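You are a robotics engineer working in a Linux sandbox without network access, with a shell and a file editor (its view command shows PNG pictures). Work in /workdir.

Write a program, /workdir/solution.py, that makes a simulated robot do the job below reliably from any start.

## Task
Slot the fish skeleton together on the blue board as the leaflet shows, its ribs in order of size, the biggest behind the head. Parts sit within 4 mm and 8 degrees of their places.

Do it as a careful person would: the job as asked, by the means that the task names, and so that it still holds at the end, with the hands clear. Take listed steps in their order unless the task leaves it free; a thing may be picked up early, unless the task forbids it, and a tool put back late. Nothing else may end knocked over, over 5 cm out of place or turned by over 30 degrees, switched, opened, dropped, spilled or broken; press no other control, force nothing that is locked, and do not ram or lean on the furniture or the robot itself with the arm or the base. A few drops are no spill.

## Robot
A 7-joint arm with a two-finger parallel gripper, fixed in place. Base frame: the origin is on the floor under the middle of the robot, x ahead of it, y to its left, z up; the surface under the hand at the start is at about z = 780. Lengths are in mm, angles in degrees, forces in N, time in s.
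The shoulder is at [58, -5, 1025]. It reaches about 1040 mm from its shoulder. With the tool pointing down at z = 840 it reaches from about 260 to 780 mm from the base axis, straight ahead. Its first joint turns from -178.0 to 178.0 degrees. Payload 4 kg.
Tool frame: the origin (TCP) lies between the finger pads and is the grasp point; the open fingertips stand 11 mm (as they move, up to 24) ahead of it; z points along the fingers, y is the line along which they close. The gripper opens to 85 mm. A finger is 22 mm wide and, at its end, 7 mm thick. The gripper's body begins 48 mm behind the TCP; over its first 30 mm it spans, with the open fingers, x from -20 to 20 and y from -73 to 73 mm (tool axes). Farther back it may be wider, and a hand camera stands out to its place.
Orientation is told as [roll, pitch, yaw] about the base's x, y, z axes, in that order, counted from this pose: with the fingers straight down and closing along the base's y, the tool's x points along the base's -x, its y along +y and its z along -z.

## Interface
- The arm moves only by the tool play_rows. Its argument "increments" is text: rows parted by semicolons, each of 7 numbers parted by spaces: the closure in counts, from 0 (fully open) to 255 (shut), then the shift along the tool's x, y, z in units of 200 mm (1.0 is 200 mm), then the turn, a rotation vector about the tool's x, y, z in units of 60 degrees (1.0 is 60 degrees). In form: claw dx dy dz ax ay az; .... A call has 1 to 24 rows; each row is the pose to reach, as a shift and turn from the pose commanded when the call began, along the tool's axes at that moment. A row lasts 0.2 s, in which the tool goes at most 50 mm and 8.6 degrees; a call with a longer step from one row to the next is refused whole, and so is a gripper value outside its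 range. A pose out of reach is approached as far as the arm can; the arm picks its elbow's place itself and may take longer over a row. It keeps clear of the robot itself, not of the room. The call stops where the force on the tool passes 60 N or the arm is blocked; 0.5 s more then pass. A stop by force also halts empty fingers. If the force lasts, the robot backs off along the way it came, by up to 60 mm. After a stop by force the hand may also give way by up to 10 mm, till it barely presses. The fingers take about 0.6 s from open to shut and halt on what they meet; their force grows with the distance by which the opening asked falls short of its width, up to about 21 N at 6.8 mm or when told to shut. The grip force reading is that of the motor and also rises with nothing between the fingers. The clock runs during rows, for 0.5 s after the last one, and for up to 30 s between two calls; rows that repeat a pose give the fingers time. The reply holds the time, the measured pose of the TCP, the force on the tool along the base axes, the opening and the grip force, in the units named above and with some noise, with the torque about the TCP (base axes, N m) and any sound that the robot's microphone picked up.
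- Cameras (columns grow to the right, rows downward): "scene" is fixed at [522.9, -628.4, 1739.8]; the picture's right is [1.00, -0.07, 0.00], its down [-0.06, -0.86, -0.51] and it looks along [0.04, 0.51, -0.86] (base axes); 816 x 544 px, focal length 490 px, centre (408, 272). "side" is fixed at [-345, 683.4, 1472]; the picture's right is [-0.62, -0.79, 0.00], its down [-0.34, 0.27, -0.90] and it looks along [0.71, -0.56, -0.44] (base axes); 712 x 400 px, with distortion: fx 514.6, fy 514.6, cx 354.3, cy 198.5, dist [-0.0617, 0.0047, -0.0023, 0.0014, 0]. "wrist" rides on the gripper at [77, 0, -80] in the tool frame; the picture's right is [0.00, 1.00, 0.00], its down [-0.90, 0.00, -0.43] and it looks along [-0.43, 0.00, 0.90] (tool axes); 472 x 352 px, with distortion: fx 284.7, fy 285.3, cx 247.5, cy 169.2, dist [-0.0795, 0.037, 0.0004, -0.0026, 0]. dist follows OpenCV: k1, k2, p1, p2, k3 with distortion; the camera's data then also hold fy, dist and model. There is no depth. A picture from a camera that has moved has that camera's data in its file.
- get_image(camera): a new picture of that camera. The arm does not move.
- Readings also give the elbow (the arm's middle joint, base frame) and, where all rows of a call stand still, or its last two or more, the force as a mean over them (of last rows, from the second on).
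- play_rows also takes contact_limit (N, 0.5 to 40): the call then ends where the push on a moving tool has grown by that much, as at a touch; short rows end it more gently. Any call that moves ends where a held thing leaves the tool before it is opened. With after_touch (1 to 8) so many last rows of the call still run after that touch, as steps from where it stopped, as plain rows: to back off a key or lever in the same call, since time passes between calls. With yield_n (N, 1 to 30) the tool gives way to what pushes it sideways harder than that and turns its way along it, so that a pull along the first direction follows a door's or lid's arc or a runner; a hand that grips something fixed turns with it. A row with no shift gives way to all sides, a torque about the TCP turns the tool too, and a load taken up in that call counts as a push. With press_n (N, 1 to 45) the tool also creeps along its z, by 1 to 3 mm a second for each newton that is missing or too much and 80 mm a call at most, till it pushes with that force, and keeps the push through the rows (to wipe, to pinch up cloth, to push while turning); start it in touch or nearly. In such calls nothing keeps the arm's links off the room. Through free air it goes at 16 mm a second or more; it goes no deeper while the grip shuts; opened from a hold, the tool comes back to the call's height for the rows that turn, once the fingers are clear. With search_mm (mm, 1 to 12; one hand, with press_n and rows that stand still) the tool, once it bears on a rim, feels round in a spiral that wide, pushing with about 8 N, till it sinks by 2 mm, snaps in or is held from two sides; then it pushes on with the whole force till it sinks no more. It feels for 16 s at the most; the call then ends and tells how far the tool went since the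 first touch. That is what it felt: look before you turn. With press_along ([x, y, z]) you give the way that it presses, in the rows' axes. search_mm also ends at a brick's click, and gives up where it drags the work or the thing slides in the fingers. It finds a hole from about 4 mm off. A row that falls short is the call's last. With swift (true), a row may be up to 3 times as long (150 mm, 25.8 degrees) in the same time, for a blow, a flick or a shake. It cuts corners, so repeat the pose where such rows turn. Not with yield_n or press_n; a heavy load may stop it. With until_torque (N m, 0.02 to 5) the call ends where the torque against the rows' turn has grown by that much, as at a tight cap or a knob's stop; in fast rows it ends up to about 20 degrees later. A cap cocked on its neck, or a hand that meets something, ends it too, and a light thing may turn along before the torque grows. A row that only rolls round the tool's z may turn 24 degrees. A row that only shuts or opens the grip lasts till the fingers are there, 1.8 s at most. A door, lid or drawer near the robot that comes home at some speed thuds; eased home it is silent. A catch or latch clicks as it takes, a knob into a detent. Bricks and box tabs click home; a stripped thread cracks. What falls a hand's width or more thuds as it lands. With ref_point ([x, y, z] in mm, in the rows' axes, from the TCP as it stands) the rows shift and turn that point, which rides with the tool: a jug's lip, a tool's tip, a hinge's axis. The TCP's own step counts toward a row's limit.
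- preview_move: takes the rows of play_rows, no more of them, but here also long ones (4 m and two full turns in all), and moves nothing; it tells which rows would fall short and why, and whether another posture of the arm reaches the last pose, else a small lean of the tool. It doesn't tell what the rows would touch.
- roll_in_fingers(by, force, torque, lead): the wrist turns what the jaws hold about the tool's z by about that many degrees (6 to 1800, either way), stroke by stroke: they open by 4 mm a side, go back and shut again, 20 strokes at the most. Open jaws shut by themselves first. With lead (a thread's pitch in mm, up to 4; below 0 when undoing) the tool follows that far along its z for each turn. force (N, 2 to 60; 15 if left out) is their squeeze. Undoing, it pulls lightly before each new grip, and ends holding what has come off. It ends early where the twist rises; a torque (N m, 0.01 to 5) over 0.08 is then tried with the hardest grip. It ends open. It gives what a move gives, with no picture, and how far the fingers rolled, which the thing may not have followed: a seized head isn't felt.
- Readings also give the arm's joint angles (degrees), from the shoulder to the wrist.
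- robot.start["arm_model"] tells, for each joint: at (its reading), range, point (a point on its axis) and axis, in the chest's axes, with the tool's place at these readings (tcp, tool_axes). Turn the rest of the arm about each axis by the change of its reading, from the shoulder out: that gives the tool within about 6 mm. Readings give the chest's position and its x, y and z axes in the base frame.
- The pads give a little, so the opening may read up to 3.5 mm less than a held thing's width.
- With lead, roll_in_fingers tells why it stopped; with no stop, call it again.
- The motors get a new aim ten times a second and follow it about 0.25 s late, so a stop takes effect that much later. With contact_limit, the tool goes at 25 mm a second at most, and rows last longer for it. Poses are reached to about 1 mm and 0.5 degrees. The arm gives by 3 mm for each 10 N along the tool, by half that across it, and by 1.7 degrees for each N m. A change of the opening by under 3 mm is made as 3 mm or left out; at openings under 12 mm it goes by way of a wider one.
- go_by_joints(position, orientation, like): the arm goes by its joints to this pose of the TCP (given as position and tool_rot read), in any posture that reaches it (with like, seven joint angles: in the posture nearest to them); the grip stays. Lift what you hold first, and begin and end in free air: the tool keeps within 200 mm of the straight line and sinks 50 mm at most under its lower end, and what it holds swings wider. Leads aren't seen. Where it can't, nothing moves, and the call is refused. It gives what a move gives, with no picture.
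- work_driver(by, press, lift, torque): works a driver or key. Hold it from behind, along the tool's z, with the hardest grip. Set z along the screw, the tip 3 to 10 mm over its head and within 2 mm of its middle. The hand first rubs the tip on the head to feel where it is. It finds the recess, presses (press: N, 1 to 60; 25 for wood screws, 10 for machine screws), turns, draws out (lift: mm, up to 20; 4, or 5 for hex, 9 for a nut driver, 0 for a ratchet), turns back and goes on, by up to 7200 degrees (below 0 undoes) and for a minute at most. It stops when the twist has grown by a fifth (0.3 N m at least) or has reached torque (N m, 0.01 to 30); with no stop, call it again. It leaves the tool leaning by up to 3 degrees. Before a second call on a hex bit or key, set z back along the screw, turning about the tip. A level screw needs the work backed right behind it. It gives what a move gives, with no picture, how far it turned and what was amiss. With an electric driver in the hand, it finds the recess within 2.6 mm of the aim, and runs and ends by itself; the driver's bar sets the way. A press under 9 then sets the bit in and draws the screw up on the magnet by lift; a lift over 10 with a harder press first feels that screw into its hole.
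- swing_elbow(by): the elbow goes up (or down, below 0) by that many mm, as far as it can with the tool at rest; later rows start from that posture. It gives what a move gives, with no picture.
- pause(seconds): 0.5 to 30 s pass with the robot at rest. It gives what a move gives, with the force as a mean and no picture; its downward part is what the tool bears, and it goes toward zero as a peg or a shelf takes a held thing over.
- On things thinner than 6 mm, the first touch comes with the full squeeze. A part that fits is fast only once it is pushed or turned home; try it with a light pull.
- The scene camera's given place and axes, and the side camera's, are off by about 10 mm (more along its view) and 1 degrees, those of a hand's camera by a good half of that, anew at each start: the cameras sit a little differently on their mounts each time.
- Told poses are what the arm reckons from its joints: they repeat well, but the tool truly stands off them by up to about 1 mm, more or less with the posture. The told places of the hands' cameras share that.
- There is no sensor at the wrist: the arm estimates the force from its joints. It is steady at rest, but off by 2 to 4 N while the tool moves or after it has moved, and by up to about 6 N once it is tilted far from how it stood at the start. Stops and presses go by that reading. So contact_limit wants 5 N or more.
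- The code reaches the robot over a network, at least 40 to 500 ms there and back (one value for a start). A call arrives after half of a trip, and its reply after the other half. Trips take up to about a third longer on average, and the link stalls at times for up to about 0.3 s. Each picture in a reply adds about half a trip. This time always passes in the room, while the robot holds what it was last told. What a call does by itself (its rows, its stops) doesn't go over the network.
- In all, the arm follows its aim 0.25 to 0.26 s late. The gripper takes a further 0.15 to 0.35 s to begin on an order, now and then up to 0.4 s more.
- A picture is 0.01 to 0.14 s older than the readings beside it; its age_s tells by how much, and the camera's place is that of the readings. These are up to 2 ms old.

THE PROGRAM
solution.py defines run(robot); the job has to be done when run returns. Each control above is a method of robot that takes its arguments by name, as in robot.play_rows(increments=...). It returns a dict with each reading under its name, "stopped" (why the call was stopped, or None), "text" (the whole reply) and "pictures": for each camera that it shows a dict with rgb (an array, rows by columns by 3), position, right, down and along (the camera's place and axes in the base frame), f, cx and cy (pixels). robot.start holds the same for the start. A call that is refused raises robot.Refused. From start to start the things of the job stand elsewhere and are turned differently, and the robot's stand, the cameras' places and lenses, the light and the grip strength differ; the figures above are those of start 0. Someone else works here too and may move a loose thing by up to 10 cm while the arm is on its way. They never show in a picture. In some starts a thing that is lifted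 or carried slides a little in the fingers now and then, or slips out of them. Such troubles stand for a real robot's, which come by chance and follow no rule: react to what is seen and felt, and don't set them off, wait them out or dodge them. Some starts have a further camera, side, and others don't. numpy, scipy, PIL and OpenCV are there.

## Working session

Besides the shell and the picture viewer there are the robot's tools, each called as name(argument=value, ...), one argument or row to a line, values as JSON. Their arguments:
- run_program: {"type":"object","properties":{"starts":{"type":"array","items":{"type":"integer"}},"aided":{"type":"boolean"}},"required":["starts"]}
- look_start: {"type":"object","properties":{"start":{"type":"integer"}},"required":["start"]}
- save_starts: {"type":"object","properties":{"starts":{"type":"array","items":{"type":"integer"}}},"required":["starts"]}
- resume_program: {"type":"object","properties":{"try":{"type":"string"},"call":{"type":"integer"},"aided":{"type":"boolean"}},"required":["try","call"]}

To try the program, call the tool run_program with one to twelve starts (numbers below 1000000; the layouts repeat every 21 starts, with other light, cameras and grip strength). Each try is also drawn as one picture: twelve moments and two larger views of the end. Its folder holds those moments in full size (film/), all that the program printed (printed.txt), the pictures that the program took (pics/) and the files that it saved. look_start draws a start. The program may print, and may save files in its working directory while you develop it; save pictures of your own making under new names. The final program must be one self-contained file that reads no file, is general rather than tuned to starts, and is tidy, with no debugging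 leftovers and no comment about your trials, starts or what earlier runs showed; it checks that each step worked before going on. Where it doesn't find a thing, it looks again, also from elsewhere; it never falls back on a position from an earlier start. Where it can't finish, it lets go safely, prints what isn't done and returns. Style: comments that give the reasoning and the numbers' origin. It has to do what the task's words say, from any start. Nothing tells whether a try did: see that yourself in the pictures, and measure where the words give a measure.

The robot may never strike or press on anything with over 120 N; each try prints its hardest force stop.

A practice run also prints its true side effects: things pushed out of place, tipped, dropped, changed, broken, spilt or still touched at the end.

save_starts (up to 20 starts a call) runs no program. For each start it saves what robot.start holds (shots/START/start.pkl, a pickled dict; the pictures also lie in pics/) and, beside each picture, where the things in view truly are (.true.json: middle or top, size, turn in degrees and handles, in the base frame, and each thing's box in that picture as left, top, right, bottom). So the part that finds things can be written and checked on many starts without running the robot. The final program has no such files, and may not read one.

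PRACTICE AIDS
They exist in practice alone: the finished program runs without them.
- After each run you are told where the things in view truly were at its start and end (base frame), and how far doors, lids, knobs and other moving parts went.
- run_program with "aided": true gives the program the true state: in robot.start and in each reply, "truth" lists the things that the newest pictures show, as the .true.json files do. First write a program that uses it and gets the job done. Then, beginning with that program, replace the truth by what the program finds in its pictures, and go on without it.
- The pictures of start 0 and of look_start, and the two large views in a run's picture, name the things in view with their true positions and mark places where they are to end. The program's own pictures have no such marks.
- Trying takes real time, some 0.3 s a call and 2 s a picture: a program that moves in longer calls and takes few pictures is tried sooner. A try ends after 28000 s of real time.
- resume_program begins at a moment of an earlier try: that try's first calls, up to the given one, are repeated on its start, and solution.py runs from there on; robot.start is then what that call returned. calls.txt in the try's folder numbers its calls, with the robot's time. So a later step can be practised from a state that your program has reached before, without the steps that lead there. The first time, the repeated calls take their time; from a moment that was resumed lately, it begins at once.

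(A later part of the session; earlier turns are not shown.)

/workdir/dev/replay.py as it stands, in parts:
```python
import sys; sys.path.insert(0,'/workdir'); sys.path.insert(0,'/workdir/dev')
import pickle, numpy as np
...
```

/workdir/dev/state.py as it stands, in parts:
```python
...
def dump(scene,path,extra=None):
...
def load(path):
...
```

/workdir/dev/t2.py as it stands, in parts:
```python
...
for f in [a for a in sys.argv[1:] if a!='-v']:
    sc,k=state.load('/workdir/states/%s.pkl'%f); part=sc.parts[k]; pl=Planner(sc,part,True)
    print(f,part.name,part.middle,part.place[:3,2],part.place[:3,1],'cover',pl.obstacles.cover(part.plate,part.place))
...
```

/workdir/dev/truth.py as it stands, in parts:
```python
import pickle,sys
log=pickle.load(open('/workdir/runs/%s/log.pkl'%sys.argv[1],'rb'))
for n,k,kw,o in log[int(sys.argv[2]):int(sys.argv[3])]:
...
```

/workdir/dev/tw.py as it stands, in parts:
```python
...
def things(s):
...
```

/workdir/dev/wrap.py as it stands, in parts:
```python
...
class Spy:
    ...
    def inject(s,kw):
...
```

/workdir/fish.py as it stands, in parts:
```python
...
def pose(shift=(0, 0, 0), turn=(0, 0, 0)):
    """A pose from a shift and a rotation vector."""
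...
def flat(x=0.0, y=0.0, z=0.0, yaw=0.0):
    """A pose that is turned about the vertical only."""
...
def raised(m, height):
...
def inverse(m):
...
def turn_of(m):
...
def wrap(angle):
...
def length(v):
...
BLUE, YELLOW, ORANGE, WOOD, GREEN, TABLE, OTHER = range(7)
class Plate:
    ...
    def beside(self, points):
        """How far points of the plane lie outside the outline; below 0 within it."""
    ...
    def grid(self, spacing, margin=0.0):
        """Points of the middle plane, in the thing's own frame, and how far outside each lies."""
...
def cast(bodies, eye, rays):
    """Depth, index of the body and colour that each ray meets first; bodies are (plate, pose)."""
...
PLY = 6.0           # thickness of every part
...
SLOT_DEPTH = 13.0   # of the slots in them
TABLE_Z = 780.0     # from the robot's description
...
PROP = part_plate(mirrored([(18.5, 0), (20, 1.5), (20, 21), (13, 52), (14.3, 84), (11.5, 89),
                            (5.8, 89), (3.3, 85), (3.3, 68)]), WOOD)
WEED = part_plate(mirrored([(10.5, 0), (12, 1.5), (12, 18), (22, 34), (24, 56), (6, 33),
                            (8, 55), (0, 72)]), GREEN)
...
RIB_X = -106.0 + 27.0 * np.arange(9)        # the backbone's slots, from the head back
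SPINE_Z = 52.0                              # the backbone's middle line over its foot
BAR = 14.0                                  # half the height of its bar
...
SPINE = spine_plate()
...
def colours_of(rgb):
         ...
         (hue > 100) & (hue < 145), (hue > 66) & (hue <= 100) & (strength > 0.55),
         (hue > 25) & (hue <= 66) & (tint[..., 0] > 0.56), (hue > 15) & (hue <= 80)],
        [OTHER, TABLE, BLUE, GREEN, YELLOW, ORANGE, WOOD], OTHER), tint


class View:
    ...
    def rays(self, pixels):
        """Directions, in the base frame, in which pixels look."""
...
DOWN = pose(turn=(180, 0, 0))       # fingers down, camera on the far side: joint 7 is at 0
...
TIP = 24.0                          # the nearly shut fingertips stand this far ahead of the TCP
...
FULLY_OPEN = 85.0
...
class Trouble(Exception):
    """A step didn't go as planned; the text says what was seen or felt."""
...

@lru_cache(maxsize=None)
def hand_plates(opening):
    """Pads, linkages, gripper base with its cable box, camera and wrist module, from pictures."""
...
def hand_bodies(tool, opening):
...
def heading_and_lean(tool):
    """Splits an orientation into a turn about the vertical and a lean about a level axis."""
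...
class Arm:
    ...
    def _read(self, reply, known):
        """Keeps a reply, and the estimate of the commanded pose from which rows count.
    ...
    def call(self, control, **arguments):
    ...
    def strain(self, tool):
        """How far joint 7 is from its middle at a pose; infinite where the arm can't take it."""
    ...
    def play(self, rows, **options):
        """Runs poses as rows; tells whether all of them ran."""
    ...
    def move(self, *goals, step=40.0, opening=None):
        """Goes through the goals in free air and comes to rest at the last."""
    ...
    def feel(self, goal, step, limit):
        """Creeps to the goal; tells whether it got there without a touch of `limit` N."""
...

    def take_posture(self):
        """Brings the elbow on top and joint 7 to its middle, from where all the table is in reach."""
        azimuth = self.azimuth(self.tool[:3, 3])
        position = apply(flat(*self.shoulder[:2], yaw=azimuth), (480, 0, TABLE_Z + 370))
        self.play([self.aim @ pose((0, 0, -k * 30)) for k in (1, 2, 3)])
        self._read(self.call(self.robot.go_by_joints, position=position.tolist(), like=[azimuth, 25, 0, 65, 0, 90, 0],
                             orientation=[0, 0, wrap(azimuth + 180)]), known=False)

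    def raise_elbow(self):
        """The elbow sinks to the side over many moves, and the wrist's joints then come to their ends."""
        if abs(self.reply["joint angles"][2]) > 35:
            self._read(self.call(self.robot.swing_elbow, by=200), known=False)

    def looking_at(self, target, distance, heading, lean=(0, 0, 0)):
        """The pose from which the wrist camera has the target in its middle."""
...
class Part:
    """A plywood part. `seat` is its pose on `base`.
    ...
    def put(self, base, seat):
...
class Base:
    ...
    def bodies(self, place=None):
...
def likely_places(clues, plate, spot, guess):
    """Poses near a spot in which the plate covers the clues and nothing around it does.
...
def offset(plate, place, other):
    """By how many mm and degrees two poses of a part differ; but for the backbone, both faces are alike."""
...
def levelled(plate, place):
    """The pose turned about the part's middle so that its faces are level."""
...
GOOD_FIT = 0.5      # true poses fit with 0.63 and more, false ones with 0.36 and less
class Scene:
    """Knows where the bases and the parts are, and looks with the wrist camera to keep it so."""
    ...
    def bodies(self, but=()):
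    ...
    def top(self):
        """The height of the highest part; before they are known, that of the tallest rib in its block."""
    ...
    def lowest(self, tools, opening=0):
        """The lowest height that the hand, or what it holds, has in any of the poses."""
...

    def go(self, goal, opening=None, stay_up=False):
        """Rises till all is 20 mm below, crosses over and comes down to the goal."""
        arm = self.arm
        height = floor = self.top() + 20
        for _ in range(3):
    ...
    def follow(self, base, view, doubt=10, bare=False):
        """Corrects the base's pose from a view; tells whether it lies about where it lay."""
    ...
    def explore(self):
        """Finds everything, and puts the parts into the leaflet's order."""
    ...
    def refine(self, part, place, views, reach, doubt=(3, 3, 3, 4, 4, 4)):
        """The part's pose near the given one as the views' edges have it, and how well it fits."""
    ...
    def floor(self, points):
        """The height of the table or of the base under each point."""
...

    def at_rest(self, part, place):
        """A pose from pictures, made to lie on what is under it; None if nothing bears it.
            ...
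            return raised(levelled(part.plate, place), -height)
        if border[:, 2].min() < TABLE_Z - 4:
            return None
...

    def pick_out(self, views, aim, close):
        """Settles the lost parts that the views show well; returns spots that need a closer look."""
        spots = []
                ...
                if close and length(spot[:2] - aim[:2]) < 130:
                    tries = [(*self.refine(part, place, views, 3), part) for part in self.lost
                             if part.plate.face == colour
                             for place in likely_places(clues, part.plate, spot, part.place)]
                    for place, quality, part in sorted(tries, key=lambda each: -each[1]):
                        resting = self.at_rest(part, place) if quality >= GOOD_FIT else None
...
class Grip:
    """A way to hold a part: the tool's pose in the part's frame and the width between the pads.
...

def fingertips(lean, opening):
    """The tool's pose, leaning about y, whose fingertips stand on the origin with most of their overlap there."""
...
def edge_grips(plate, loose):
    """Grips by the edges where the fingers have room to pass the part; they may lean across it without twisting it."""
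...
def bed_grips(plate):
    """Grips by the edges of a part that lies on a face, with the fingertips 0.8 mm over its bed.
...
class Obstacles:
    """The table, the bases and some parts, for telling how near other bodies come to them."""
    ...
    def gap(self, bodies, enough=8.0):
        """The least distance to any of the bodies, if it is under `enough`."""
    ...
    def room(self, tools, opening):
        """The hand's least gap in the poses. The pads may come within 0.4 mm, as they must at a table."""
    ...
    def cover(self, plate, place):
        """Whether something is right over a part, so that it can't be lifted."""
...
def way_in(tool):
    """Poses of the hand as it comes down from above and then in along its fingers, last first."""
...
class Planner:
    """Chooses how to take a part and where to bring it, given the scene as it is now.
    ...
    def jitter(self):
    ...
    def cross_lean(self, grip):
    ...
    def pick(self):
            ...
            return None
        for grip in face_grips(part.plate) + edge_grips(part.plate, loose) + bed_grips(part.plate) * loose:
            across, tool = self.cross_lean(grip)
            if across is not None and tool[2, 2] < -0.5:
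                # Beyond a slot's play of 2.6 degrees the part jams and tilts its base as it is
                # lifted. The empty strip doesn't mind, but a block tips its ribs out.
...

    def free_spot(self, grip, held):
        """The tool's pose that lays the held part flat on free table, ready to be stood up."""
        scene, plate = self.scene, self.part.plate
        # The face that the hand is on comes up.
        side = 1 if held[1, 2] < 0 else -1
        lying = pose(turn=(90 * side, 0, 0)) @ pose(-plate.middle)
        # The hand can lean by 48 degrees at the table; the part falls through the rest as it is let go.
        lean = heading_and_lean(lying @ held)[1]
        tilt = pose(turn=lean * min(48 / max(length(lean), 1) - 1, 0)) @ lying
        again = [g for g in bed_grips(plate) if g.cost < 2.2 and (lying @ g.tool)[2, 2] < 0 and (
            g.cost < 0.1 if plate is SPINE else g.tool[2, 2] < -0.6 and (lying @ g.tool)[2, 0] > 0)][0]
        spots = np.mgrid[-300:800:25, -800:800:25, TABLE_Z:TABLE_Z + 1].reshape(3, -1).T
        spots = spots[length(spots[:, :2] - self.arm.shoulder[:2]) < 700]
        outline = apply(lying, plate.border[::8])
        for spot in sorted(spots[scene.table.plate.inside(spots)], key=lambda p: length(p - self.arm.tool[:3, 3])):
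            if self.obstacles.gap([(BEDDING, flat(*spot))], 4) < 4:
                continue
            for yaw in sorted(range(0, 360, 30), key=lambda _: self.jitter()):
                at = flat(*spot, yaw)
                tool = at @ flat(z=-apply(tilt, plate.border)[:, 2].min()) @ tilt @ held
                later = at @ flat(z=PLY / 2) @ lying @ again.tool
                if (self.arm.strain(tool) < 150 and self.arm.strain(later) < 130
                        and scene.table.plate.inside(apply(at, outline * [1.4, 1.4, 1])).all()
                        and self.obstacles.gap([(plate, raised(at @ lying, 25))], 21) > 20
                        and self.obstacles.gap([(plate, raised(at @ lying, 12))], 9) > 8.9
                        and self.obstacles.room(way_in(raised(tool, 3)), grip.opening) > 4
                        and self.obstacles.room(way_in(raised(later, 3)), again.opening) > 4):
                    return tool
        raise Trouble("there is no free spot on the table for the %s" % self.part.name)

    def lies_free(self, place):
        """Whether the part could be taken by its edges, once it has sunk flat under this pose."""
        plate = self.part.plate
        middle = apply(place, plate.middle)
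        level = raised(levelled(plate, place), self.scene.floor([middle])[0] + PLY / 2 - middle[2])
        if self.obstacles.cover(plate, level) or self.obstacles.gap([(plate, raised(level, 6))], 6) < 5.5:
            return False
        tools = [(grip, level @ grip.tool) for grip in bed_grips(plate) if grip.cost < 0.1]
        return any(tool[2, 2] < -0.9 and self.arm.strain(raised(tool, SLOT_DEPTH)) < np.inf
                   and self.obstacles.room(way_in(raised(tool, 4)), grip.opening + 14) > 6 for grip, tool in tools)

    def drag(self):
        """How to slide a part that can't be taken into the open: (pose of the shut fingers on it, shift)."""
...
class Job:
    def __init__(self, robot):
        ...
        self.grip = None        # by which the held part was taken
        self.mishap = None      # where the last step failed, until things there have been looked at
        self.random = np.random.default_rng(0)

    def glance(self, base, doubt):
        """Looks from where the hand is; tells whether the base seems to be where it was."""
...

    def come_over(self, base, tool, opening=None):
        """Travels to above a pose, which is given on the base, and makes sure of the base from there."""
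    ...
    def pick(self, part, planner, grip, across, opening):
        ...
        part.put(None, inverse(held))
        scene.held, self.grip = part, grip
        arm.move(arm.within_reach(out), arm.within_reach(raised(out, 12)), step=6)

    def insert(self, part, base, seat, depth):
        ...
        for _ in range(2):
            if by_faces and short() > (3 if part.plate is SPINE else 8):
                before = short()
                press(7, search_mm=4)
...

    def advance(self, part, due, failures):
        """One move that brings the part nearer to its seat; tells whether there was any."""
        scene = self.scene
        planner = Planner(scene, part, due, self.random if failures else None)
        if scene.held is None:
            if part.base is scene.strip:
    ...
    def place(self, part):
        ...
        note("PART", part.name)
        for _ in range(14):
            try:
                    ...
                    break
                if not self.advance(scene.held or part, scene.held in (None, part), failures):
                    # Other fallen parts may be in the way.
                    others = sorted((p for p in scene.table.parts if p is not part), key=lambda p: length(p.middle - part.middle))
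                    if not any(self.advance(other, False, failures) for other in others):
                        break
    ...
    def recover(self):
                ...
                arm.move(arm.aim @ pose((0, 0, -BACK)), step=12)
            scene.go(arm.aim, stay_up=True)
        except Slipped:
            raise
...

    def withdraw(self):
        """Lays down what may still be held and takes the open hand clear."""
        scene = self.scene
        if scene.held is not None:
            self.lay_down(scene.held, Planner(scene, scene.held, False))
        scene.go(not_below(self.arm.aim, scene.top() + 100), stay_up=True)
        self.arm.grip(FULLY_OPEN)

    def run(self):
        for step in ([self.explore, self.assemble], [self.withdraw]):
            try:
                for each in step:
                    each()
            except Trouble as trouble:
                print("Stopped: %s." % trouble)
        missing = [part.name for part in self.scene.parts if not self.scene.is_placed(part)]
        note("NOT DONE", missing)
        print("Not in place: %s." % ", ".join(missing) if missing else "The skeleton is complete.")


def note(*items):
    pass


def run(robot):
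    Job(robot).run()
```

View /workdir/tmp.png

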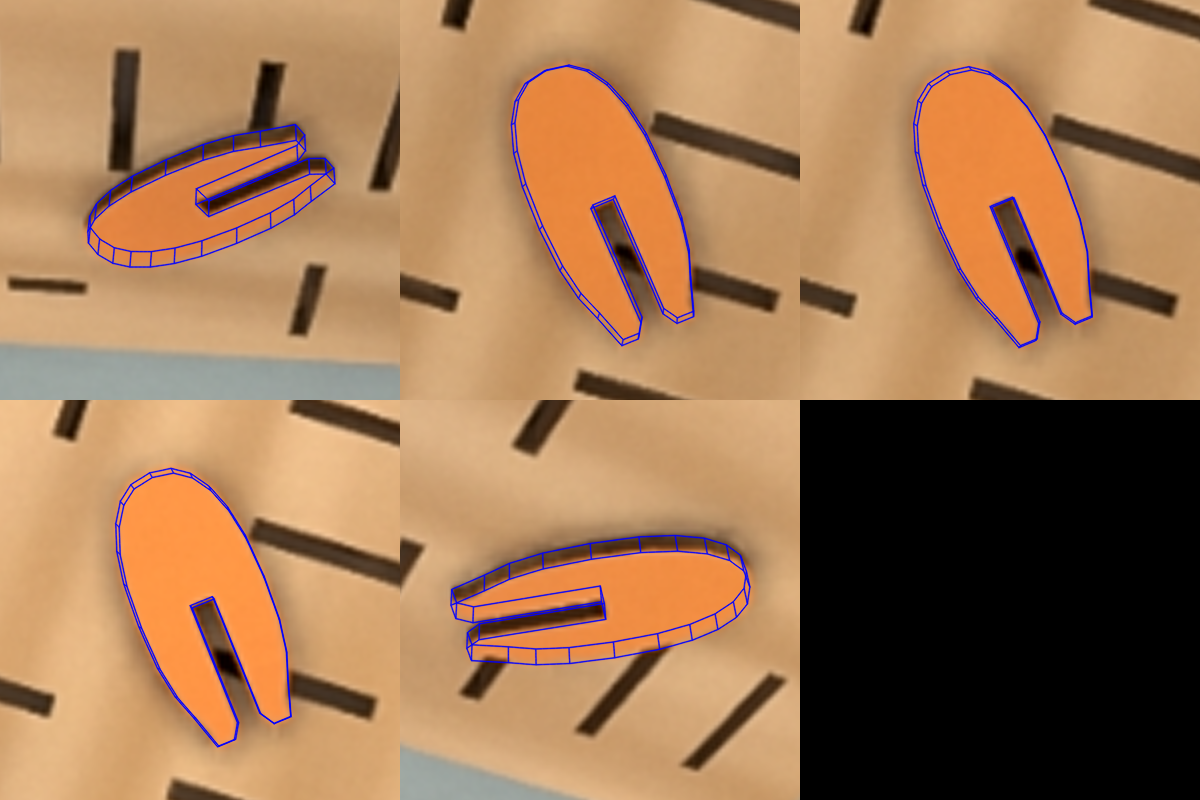

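```bash
cd /workdir; cat >> dev/ov2.py <<'EOF'
pal=np.array([(0,0,255),(255,255,0),(255,100,0),(160,130,90),(0,200,0),(128,128,128),(0,0,0)],np.uint8)
ims=[]
for v,cl in zip(views,clues):
    c=v.project(part.middle).astype(int); ins=v.project(apply(place,(0,3,60))).astype(int); w=v.project(apply(place,(35,0,60))).astype(int)
    print(v.rgb[ins[1],ins[0]],v.tint[ins[1],ins[0]],v.rgb[w[1],w[0]],v.tint[w[1],w[0]])
    ims.append(np.vstack([pal[v.colours][::2,::2],np.dstack([(cl.sharp+1)*127]*3).astype(np.uint8)]))
cv2.imwrite('/workdir/tmp.png',np.hstack(ims)[...,::-1])
EOF
python3 dev/ov2.py | tail -5
```

```text
[224 130  65] [0.58 0.62] [187 143  99] [0.31 0.32]
[232 134  60] [0.59 0.72] [192 146  97] [0.32 0.36]
[236 137  64] [0.58 0.69] [195 149 100] [0.32 0.35]
[255 150  70] [0.57 0.69] [213 162 109] [0.32 0.35]
[240 141  66] [0.57 0.68] [203 159 112] [0.29 0.31]
```

View /workdir/tmp.png

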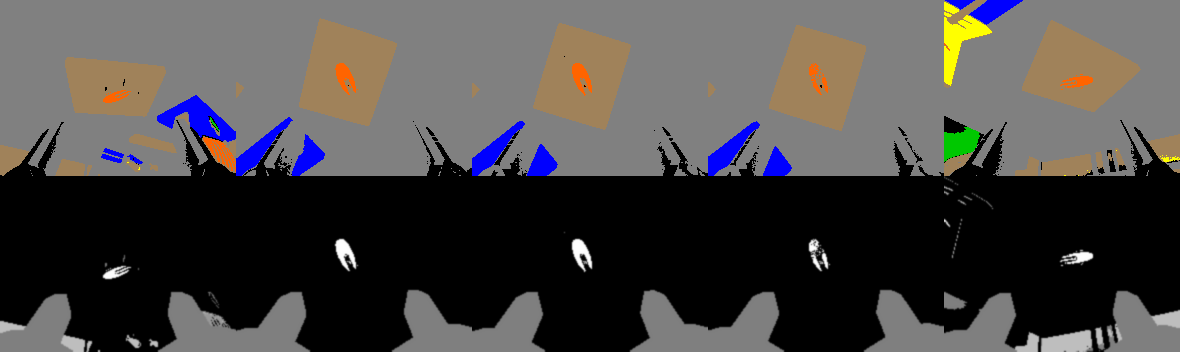

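```bash
cd /workdir; cat dev/replay.py; cat > dev/tints.py <<'EOF'
import sys; sys.path.insert(0,'/workdir'); sys.path.insert(0,'/workdir/dev')
import fish,pickle,cv2
from fish import *
H={k:np.zeros((120,120)) for k in ('orange','wood','rim','yellow','prop')}
class Stop(Exception): pass
class Rep:
    class Refused(Exception): pass
    def __init__(s,log): s.log=log; s.start=log[0][3]; s.n=0
    def __getattr__(s,k):
        def g(**kw):
            s.n+=1
            if s.n>=len(s.log) or s.log[s.n][1]!=k: raise Stop
            return s.log[s.n][3]
        return g
snap=Scene.snap
def hook(self):
    v=snap(self)
    if len(self.parts)==14 and not self.lost:
        px=np.mgrid[0:352:3,0:472:3].reshape(2,-1).T[:,::-1]; B=self.bodies()+v.hand
        d,w,c=cast(B,v.camera[:3,3],v.rays(px)); face=np.array([b[0].face for b in B]+[-1])[w]; thin=np.array([b[0].thick==6 for b in B]+[0])[w]>0
        sh=(118,158); t=v.tint[::3,::3]; ok=(v.colours[::3,::3]!=OTHER)
        for k,m in dict(orange=c==ORANGE,yellow=c==YELLOW,wood=(c==WOOD)&~thin,rim=(c==WOOD)&(face!=WOOD),prop=(face==WOOD)&thin).items():
            m=m.reshape(sh); m=(cv2.erode(m.astype(np.uint8),np.ones((3,3)))>0)&ok
            H[k]+=np.histogram2d(t[m][:,1],t[m][:,0],120,[[0,1.5],[0,1.5]])[0]
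    return v
Scene.snap=hook
for r in sys.argv[1:]:
    rep=Rep(pickle.load(open('/workdir/runs/%s/log.pkl'%r,'rb')))
    try: run(rep)
    except Stop: pass
    print(r,rep.n)
pickle.dump(H,open('/tmp/H.pkl','wb'))
ims=[]
for k,h in H.items():
    im=np.dstack([(np.log1p(h)/np.log1p(h.max())*255)]*3).astype(np.uint8); im=cv2.resize(im[::-1],None,fx=3,fy=3,interpolation=cv2.INTER_NEAREST)
    for x in (0.5,1.0): cv2.line(im,(int(x*240),0),(int(x*240),360),(0,0,255)); cv2.line(im,(0,360-int(x*240)),(360,360-int(x*240)),(0,0,255))
    cv2.putText(im,k,(5,20),0,0.6,(0,255,0)); ims.append(im)
cv2.imwrite('/workdir/tmp.png',np.vstack([np.hstack(ims[:3]),np.hstack(ims[3:]+[ims[0]*0])]))
y,x=np.meshgrid(*[np.arange(120)*0.0125+0.00625]*2,indexing='ij')
for name,rule in [('t0>%.2f'%a,x>a) for a in (0.48,0.5,0.52,0.54,0.56)]+[('sum>%.2f'%a,x+y>a) for a in (0.95,1.0,1.05,1.1,1.15,1.2)]:
    print(name,{k:round(float((h*rule).sum()/h.sum()),4) for k,h in H.items()})
EOF
python3 dev/tints.py 019_start33 019_start2 019_start9 019_start0
```

```text
import sys; sys.path.insert(0,'/workdir'); sys.path.insert(0,'/workdir/dev')
import pickle, numpy as np
np.set_printoptions(precision=2,suppress=True,linewidth=200)
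class End(BaseException): pass
class Replay:
    Refused=type('Refused',(Exception,),{})
    def __init__(s,run):
        s.L=pickle.load(open(f'/workdir/runs/{run}/log.pkl','rb')); s.n=0
        if s.L[0][1]=='start': s.start=s.L.pop(0)[3]
        else: s.start=pickle.load(open('/workdir/shots/%s/start.pkl'%run.split('start')[1],'rb'))
    def __getattr__(s,k):
        def g(**kw):
            if s.n>=len(s.L) or s.L[s.n][1]!=k: raise End()
            s.n+=1; s.o=s.L[s.n-1][3]; return s.o
        return g
The skeleton is complete.
019_start33 316
019_start2 109
The skeleton is complete.
019_start9 759
Stopped: the arm stopped on its way: out of reach.
Stopped: there is no free spot on the table for the backbone.
Not in place: backbone, rib 1, rib 2, rib 3, rib 4, rib 5, rib 6, rib 7, rib 8, rib 9.
019_start0 253
t0>0.48 {'orange': 1.0, 'wood': 0.0026, 'rim': 0.0002, 'yellow': 0.0037, 'prop': 0.0}
t0>0.50 {'orange': 1.0, 'wood': 0.001, 'rim': 0.0002, 'yellow': 0.0027, 'prop': 0.0}
t0>0.52 {'orange': 1.0, 'wood': 0.0004, 'rim': 0.0001, 'yellow': 0.002, 'prop': 0.0}
t0>0.54 {'orange': 0.9999, 'wood': 0.0003, 'rim': 0.0001, 'yellow': 0.0017, 'prop': 0.0}
t0>0.56 {'orange': 0.9981, 'wood': 0.0001, 'rim': 0.0, 'yellow': 0.0014, 'prop': 0.0}
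sum>0.95 {'orange': 0.9945, 'wood': 0.0086, 'rim': 0.0025, 'yellow': 0.9714, 'prop': 0.001}
sum>1.00 {'orange': 0.9877, 'wood': 0.0053, 'rim': 0.0014, 'yellow': 0.9676, 'prop': 0.0}
sum>1.05 {'orange': 0.9779, 'wood': 0.0033, 'rim': 0.0011, 'yellow': 0.9615, 'prop': 0.0}
sum>1.10 {'orange': 0.9647, 'wood': 0.0019, 'rim': 0.0007, 'yellow': 0.9521, 'prop': 0.0}
sum>1.15 {'orange': 0.9464, 'wood': 0.0011, 'rim': 0.0001, 'yellow': 0.9272, 'prop': 0.0}
sum>1.20 {'orange': 0.9228, 'wood': 0.0007, 'rim': 0.0, 'yellow': 0.8557, 'prop': 0.0}
```

View /workdir/tmp.png

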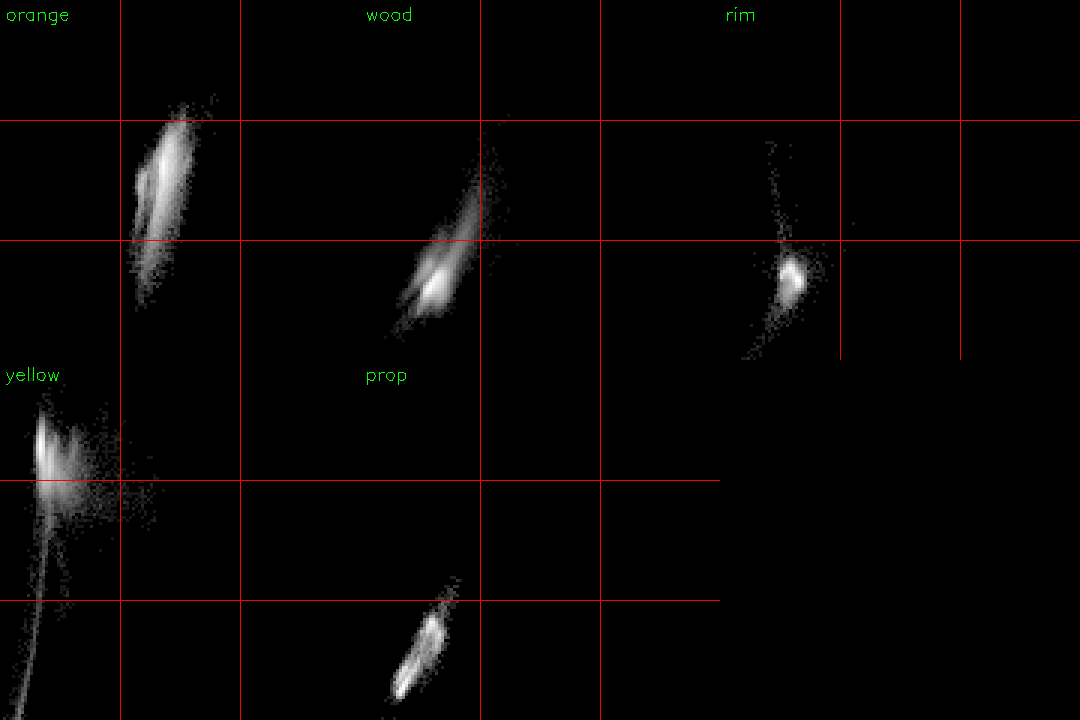

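```bash
cd /workdir; cat > /tmp/ed.py <<'EOF'
def sub(f,a,b,n=1):
    p='/workdir/src/'+f; s=open(p).read(); assert s.count(a)==n,(f,a,s.count(a)); open(p,'w').write(s.replace(a,b))
def between(f,a,b,new):
    p='/workdir/src/'+f; s=open(p).read(); assert s.count(a)==1,(f,a,s.count(a)); i=s.index(a); j=s.index(b,i) if b else len(s); open(p,'w').write(s[:i]+new+s[j:])
EOF
cp /tmp/ed.py dev/ed.py; cat > /tmp/e1.py <<'EOF'
import sys; sys.path.insert(0,'/workdir/dev')
from ed import *
sub('30_view.py','(tint[..., 0] > 0.56)','(tint[..., 0] > 0.52)')
between('40_arm.py','    def take_posture(self):','    def raise_elbow','''    def take_posture(self):
        """Brings the elbow on top and joint 7 to its middle, from where all the table is in reach."""
        self.play([self.aim @ pose((0, 0, -k * 30)) for k in (1, 2, 3)])
        azimuth, height = self.azimuth(self.tool[:3, 3]), np.clip(self.tool[2, 3] - TABLE_Z, 370, 420)
        position = apply(flat(*self.shoulder[:2], yaw=azimuth), (480, 0, TABLE_Z + height))
        self._read(self.call(self.robot.go_by_joints, position=position.tolist(), like=[azimuth, 25, 0, 65, 0, 90, 0],
                             orientation=[0, 0, wrap(azimuth + 180)]), known=False)

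    def is_flipped(self):
        """Whether the shoulder or the wrist has passed through its straight position."""
        angles = self.reply["joint angles"]
        return abs(angles[2]) > 90 or angles[5] < 0

''')
between('55_scene.py','    def go(self, goal','        height = floor','''    def rise(self, margin=20):
        """Goes straight up till the hand and what it holds are over all things."""
        arm = self.arm
        arm.move(raised(arm.aim, max(self.top() + margin - self.lowest([arm.aim], arm.width), 0)))

    def go(self, goal, opening=None, stay_up=False):
        """Rises till all is 20 mm below, crosses over and comes down to the goal."""
        arm = self.arm
        if arm.is_flipped():
            # A move by the joints sinks by up to 50 mm and swings what is held.
            self.rise(90 if self.held is None else 170)
            arm.take_posture()
''')
between('55_scene.py','    def at_rest(self','        if border[:, 2].min() < TABLE_Z - 4','''    def lying(self, plate, place):
        """The pose in which a part would lie flat right under the given one."""
        middle = apply(place, plate.middle)
        return raised(levelled(plate, place), self.floor([middle])[0] + PLY / 2 - middle[2])

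    def at_rest(self, part, place):
        """A pose from pictures, made to lie on what is under it; None if nothing bears it.

        Pictures give heights to about 1.5 mm. Those on the leaflet seem to be parts in the air.
        """
        lying, border = self.lying(part.plate, place), apply(place, part.plate.border)
        if offset(part.plate, place, lying)[0] < 2.5 and np.ptp(border[:, 2]) < PLY + 4:
            return lying
''')
sub('55_scene.py','''                    tries = [(*self.refine(part, place, views, 3), part) for part in self.lost
                             if part.plate.face == colour
                             for place in likely_places(clues, part.plate, spot, part.place)]
''','''                    tries = [(*fitted, part) for part in self.lost if part.plate.face == colour
                             for fitted in self.fits(part, clues, spot)]
''')
sub('55_scene.py','''    def pick_out(self, views, aim, close):
''','''    def fits(self, part, clues, spot):
        """The poses that a part may have at a spot, each with how well it fits."""
        views, places = [each.view for each in clues], likely_places(clues, part.plate, spot, part.place)
        # Colours give the tilt to about 30 degrees only, and most fallen parts lie flat.
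        for place in places + [self.lying(part.plate, m) for m in places[:2] if abs(m[2, 1]) > 0.7]:
            place, quality = self.refine(part, place, views, 3)
            yield self.refine(part, place, views, 3) if 0.3 < quality < 0.8 else (place, quality)

    def pick_out(self, views, aim, close):
''')
between('58_plan.py','''@lru_cache(maxsize=None)
def face_grips(plate):''','def fingertips','''def face_grip(point, along, beyond, cost):
    """The grips whose pads meet at a point of the part and go `beyond` it, leaning within its plane."""
    return [Grip(pose(point, (0, along, 0)) @ flat(yaw=flip) @ DOWN @ pose((0, 0, beyond - TIP)), PLY, cost, point)
            for flip in (0, 180)]


@lru_cache(maxsize=None)
def face_grips(plate, loose):
    """Grips by the faces: at the top with any lean, and for a fallen part anywhere and from any side."""
    height = plate.high[1]
    # A deep grip outlasts a slide, but on a rib the fingertips stay 2.5 mm over the backbone's bar,
    # and the linkages over its neighbour.
    half = min(14, (height / 2 - BAR - 2.5) / 2)
    x, z, beyond = {SPINE: (RIB_X[3] + 13.5, SPINE_Z, 16), PROP: (0, 74, 15), WEED: (0, 57, 15)}.get(
        plate, (0, height - half, half))
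    grips = [grip for along in range(-50, 51, 2)
             for grip in face_grip((x, 0, z), along, beyond, abs(along) / (3 if plate is SPINE else 6))]
    if loose:
        itself = Obstacles([Part("", plate, None, np.eye(4))])
        points, _ = plate.grid(14)
        # Further from its middle, the part's weight would turn it between the pads.
        arm = length(points - plate.middle)
        usable = (plate.beside(points[:, [0, 2]]) < -3) & (arm < (30 if plate is SPINE else 60))
        grips += [grip for point, cost in zip(points[usable], 10 + arm[usable] / 10) for along in range(0, 360, 15)
                  for grip in face_grip(point, along, 8, cost)
                  if itself.gap(hand_bodies(grip.tool, PLY)[4:], 12) >= 12]
    return grips


''')
sub('58_plan.py','''        for grip in face_grips(part.plate) + edge_grips(part.plate, loose) + bed_grips(part.plate) * loose:
            across, tool = self.cross_lean(grip)
            if across is not None and tool[2, 2] < -0.5:
''','''        grips = face_grips(part.plate, loose) + edge_grips(part.plate, loose) + bed_grips(part.plate) * loose
        for grip in (grip for grip in grips if (part.place @ grip.tool)[2, 2] < -0.4):
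            across, tool = self.cross_lean(grip)
            if across is not None and tool[2, 2] < -0.5:
''')
between('58_plan.py','    def free_spot(self','    def drag(self)','''    def free_spot(self, grip, held):
        """The tool's pose that lays the held part flat on free table, if it can so that it can be stood up."""
        scene, arm, plate = self.scene, self.arm, self.part.plate
        # The face that the hand is on comes up.
        side = 1 if held[1, 2] < 0 else -1
        lying = pose(turn=(90 * side, 0, 0)) @ pose(-plate.middle)
        # The hand can lean by 48 degrees at the table; the part falls through the rest as it is let go.
        lean = heading_and_lean(lying @ held)[1]
        tilt = pose(turn=lean * min(48 / max(length(lean), 1) - 1, 0)) @ lying
        tilt = raised(tilt, -apply(tilt, plate.border)[:, 2].min())
        onward = [again for again in sorted(bed_grips(plate), key=lambda again: again.cost)
                  if (lying @ again.tool)[2, 2] < 0 and self.target(again, again.tool)]
        spots = np.mgrid[-300:800:20, -800:800:20, TABLE_Z:TABLE_Z + 1].reshape(3, -1).T
        spots = spots[(length(spots[:, :2] - arm.shoulder[:2]) < 700) & (scene.table.plate.beside(spots) < -60)]
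        spots = sorted((spot for spot in spots if self.obstacles.gap([(BEDDING, flat(*spot))], 4) >= 4),
                       key=lambda spot: length(spot - arm.tool[:3, 3]) + 20 * self.jitter())

        def is_free(at):
            place = at @ lying
            return (scene.table.plate.beside(apply(place, plate.border[::8])).max() < -20
                    and self.obstacles.gap([(plate, raised(place, 25))], 21) > 20
                    and self.obstacles.gap([(plate, raised(place, 12))], 9) > 8.9)

        def can_hold(tool, opening, limit):
            return (max(arm.strain(tool), arm.strain(raised(tool, 25))) < limit
                    and self.obstacles.room(way_in(raised(tool, 3)), opening) > 4)

        for choices in (onward[:4], None):
            for spot, yaw in product(spots, sorted(range(0, 360, 15), key=lambda _: self.jitter())):
                at = flat(*spot, yaw)
                # The next grip gets some margin, as the part never lands just where it should.
                if (arm.strain(at @ tilt @ held) < 150 and is_free(at) and can_hold(at @ tilt @ held, grip.opening, 150)
                        and (choices is None or any(can_hold(raised(at @ lying @ again.tool, PLY / 2),
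                                                             again.opening + 10, 130) for again in choices))):
                    return at @ tilt @ held
        raise Trouble("there is no free spot on the table for the %s" % self.part.name)

    def lies_free(self, place):
        """Whether the part could be taken by its edges, once it has sunk flat under this pose."""
        plate = self.part.plate
        level = self.scene.lying(plate, place)
        if self.obstacles.cover(plate, level) or self.obstacles.gap([(plate, raised(level, 6))], 6) < 5.5:
            return False
        tools = [(grip, level @ grip.tool) for grip in bed_grips(plate) if grip.cost < 0.1]
        return any(tool[2, 2] < -0.9 and self.arm.strain(raised(tool, SLOT_DEPTH)) < np.inf
                   and self.obstacles.room(way_in(raised(tool, 4)), grip.opening + 14) > 6 for grip, tool in tools)

''')
between('60_job.py','    def glance(self','    def come_over','''    def follow_held(self, view):
        """Measures how a part lies in the fingers; held by its edges, it shows its face to the camera.

        From so close the camera is off by some mm. The first picture after the grip tells by how much.
        """
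        arm, part = self.arm, self.scene.held
        view.hand.pop()
        place = arm.tool @ pose((0, 0, 0) if self.bias is None else self.bias) @ part.seat
        if abs(place[:3, 1] @ (view.camera[:3, 3] - place[:3, 3])) > 50:
            place, quality = self.scene.refine(part, place, [view], 14, (4, 8, 4, 6, 3, 3))
            if quality >= GOOD_FIT:
                seen, gripped = inverse(arm.tool) @ place, apply(inverse(part.seat), (0, 0, TIP - 6))
                if self.bias is None:
                    self.bias = apply(seen, gripped) - apply(part.seat, gripped)
                note("in hand", self.bias, apply(seen, gripped) - apply(part.seat, gripped) - self.bias, turn_of(seen @ inverse(part.seat)), quality)
                part.seat = pose(-self.bias) @ seen
        view.hand.append((part.plate, place))

    def glance(self, base, doubt):
        """Looks from where the hand is; tells whether the base seems to be where it was."""
        view = self.scene.snap()
        if self.scene.held is not None and not self.grip.by_faces:
            self.follow_held(view)
        # A hand that leans far doesn't have the base in sight.
        return view.camera[2, 2] > -0.55 or self.scene.follow(base, view, doubt)

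''')
sub('60_job.py','''        self.mishap = None      # where''','''        self.bias = None        # by how much the camera misplaces it, in the tool's axes
        self.mishap = None      # where''')
sub('60_job.py','''        scene.held, self.grip = part, grip
''','''        scene.held, self.grip, self.bias = part, grip, None
        if not grip.by_faces:
            self.follow_held(scene.snap())
''')
sub('60_job.py','''            if by_faces and short() > (3 if part.plate is SPINE else 8):
''','''            if (by_faces and short() > 8) or (part.plate is SPINE and short() > 3):
''')
sub('60_job.py','''    def advance(self, part, due, failures):
        """One move that brings the part nearer to its seat; tells whether there was any."""
        scene = self.scene
        planner = Planner(scene, part, due, self.random if failures else None)
''','''    def advance(self, part, due, again, failures):
        """One move that brings the part nearer to its seat; tells whether there was any."""
        scene = self.scene
        planner = Planner(scene, part, due, self.random if again else None)
''')
sub('60_job.py','for _ in range(14):','for step in range(14):')
sub('60_job.py','scene.held in (None, part), failures)','scene.held in (None, part), step > 0, failures)')
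sub('60_job.py','self.advance(other, False, failures)','self.advance(other, False, step > 0, failures)')
sub('60_job.py','''            scene.go(arm.aim, stay_up=True)
        except Slipped''','''            scene.rise()
        except Slipped''')
between('60_job.py','    def withdraw(self)','        missing = ','''    def withdraw(self):
        """Lays down what may still be held and takes the open hand clear."""
        arm, scene = self.arm, self.scene
        if scene.held is not None:
            try:
                self.lay_down(scene.held, Planner(scene, scene.held, False))
            except Trouble as trouble:
                print("Setting the %s down right here: %s." % (scene.held.name, trouble))
                arm.holding = False
                arm.feel(raised(arm.aim, TABLE_Z - arm.aim[2, 3]), 4, 6)
                self.let_go(None, arm.tool @ scene.held.seat)
        scene.rise(80)
        arm.grip(FULLY_OPEN)

    def run(self):
        try:
            self.explore()
            self.assemble()
        except Trouble as trouble:
            print("Stopped: %s." % trouble)
        try:
            self.withdraw()
        except Trouble as trouble:
            print("The hand isn't clear: %s." % trouble)
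''')
EOF
python3 /tmp/e1.py && ./build.sh && cat > dev/t3.py <<'EOF'
import sys; sys.path.insert(0,'/workdir')
import fish,state,time
from fish import *
np.set_printoptions(precision=2,suppress=True,linewidth=200)
fish.note=lambda *a: print('  ',*[np.round(x,2) if isinstance(x,(float,np.ndarray)) else x for x in a])
for f in sys.argv[1:]:
    sc,k=state.load('/workdir/states/%s.pkl'%f); part=sc.parts[k]; pl=Planner(sc,part,True)
    print(f,part.name,part.middle,part.place[:3,2],part.place[:3,1])
    for step in range(3):
        t=time.time(); p=pl.pick()
        if p is None: print('   drag',pl.drag() is not None,'%.1fs'%(time.time()-t)); break
        g=p[0]; part.put(None,inverse(g.tool)); sc.held=part; tg=pl.target(g,g.tool)
        if tg: print('   ->',tg[1].name,'%.1fs'%(time.time()-t)); break
        tool=pl.free_spot(g,g.tool); sc.held=None; part.put(sc.table,sc.lying(part.plate,tool@part.seat)); print('   laid',part.middle,part.place[:3,2],'%.1fs'%(time.time()-t)); pl=Planner(sc,part,True)
    if part.plate is SPINE: t=time.time(); print(pl.free_spot(g,g.tool)[:3,3],time.time()-t)
EOF
python3 dev/t3.py edge4 edge4b w100 w125 w279 w633 b145 017_start12_325 017_start19_314 017_start19_67
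```

```text
edge4 rib 4 [768.1   23.85 815.92] [ 0.88  0.07 -0.46] [-0.06  1.    0.04]
   grip rib 4 faces [ 0.87 -0.    0.5 ] [-0.5   0.    0.87] 0.0 (np.float64(71.43573982604147), 8.0, None)
   laid [560. 140. 783.] [ 0. -1. -0.] 3.5s
   grip rib 4 edges [ 0.   -0.74 -0.67] [ 0.   -0.67  0.74] 0 (np.float64(27.68231453242689), np.float64(3.3999999999999546), 'board')
   -> board 1.2s
edge4b rib 4 [768.1   23.85 815.92] [ 0.88  0.07 -0.46] [-0.06  1.    0.04]
   grip rib 4 faces [ 0.87 -0.    0.5 ] [-0.5   0.    0.87] 0.0 (np.float64(71.43573982604147), 8.0, None)
   laid [560.  40. 783.] [ 0. -1. -0.] 3.6s
   grip rib 4 edges [ 0.   -0.74 -0.67] [ 0.    0.67 -0.74] 0 (np.float64(55.903661965526496), np.float64(3.4000000000000683), 'block of 4 ribs')
   -> block of 4 ribs 1.2s
w100 seaweed [565.35  24.5  801.  ] [0.67 0.74 0.  ] [0. 0. 1.]
   grip seaweed edges [ 0. -1. -0.] [ 0. -0.  1.] 0 (np.float64(81.57684118785116), np.float64(3.4314551317880615), None)
   laid [460. 100. 783.] [ 0. -1.  0.] 2.1s
   grip seaweed edges [ 0.   -0.62 -0.79] [ 0.    0.79 -0.62] 0 (np.float64(29.56287841416074), np.float64(3.4000000000000683), 'board')
   -> board 1.0s
w125 seaweed [649.35 175.13 783.  ] [-0.87  0.49 -0.  ] [-0.  0.  1.]
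   grip seaweed edges [ 0. -1. -0.] [ 0.  0. -1.] 0 (np.float64(81.66623487603677), np.float64(3.3999999999999546), None)
   laid [660. 300. 783.] [ 0. -1.  0.] 1.8s
   grip seaweed edges [ 0.   -0.74 -0.67] [ 0.   -0.67  0.74] 0 (np.float64(57.35010768490018), np.float64(3.3999999999999546), 'block of 4 ribs')
   -> block of 4 ribs 0.8s
w279 seaweed [649.22 237.5  783.  ] [-0.86  0.51 -0.  ] [-0. -0.  1.]
   grip seaweed edges [ 0. -1. -0.] [ 0.  0. -1.] 0 (np.float64(81.73387889465198), np.float64(3.399999999999841), None)
   laid [660. 300. 783.] [ 0. -1.  0.] 1.7s
   grip seaweed edges [ 0.   -0.74 -0.67] [ 0.   -0.67  0.74] 0 (np.float64(57.58910647630272), np.float64(3.3999999999999546), 'block of 4 ribs')
   -> block of 4 ribs 0.8s
w633 rib 8 [ 638.1  -407.61  801.  ] [ 0.96 -0.27  0.  ] [ 0. -0.  1.]
   grip rib 8 edges [ 0. -1. -0.] [ 0. -0.  1.] 0 (np.float64(81.39689957187922), np.float64(3.4000000000010915), None)
   laid [ 700. -240.  783.] [0.26 0.97 0.  ] 3.3s
   grip rib 8 edges [ 0.   -0.74 -0.67] [ 0.    0.67 -0.74] 0 (np.float64(55.62429559409382), np.float64(3.4000000000000683), 'block of 5 ribs')
   -> block of 5 ribs 1.0s
b145 backbone [653.89 -57.87 799.75] [-0.96  0.1   0.25] [0.25 0.   0.97]
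   grip backbone edges [-0.67 -0.74  0.  ] [-0.74  0.67  0.  ] 0 (np.float64(53.28687787300042), np.float64(5.553765554762899), 'board')
   -> board 0.3s
[620.05 398.54 805.39] 1.9019966125488281
017_start12_325 rib 9 [ 580.71 -211.61  888.85] [0.   0.63 0.77] [ 0.02  0.77 -0.63]
   grip rib 9 edges [-0.    0.5  -0.87] [ 0.   -0.87 -0.5 ] 0 (np.float64(15.334197771303183), 8.0, 'board')
   -> board 2.1s
017_start19_314 rib 5 [634.6   26.63 801.  ] [ 0.81  0.59 -0.  ] [ 0.  0. -1.]
   drag rib 5 [637.66  24.86 830.4 ] [-0.37  0.21 -0.91] [ 14.76 -83.71   0.  ] 8
   drag True 0.7s
017_start19_67 prop [606.63 -15.57 801.  ] [ 0.7  -0.71 -0.  ] [0. 0. 1.]
   grip prop edges [ 0. -1. -0.] [ 0. -0.  1.] 0 (np.float64(81.47253513651926), np.float64(3.471840836801539), None)
   laid [460. 120. 783.] [ 0. -1.  0.] 2.3s
   grip prop edges [ 0.   -0.74 -0.67] [ 0.   -0.67  0.74] 0 (np.float64(27.192423173093857), np.float64(3.410368631699589), 'board')
   -> board 0.7s
```

```bash
cd /workdir; cat > dev/mkinj.py <<'EOF'
import json,random,sys
random.seed(int(sys.argv[1])); n=int(sys.argv[2]); plan={}
names=['prop','prop','seaweed','seaweed','backbone']+['rib %d'%k for k in range(1,10)]
for s in sys.argv[3:]:
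    plan[s]=[[p,'travel' if random.random()<0.75 else 'down',round(random.random(),2)] for p in random.sample(names,n)]
json.dump(plan,open('/workdir/dev/inject.json','w')); print(plan)
EOF
cat > dev/rec.sh <<'EOF'
#!/bin/bash
# what happened around the drops of a batch
for d in /workdir/runs/$1_start*; do echo "== $(basename $d) $(tail -1 $d/notes.txt)"; awk '/INJECTED|TROUBLE|left the tool/{on=1} /PART/{if(on)print; on=0} /Error|NOT DONE|Traceback/{print} on' $d/notes.txt | grep -v "follow\|] seen\|stopped in row\|TRUTH HELD\|out of reach, approached as far as the arm can: row 1'\|gripped\|heard\|slipped out\|] bed True" | sed 's/  */ /g' | cut -c1-${2:-150}; done
EOF
chmod +x dev/rec.sh; python3 dev/mkinj.py 1 3 43 46 50 54; python3 - <<'EOF'
import json
p=json.load(open('/workdir/dev/inject.json')); p['43']=[['backbone','travel',0.5]]+p['43'][:2]; json.dump(p,open('/workdir/dev/inject.json','w'))
EOF
```

```text
{'43': [['seaweed', 'travel', 0.5], ['rib 5', 'travel', 0.65], ['prop', 'down', 0.09]], '46': [['prop', 'travel', 0.77], ['rib 2', 'travel', 0.27], ['rib 8', 'down', 0.59]], '50': [['prop', 'travel', 0.65], ['rib 1', 'travel', 0.88], ['prop', 'travel', 0.97]], '54': [['rib 7', 'travel', 0.44], ['prop', 'travel', 0.23], ['rib 4', 'travel', 0.22]]}
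```

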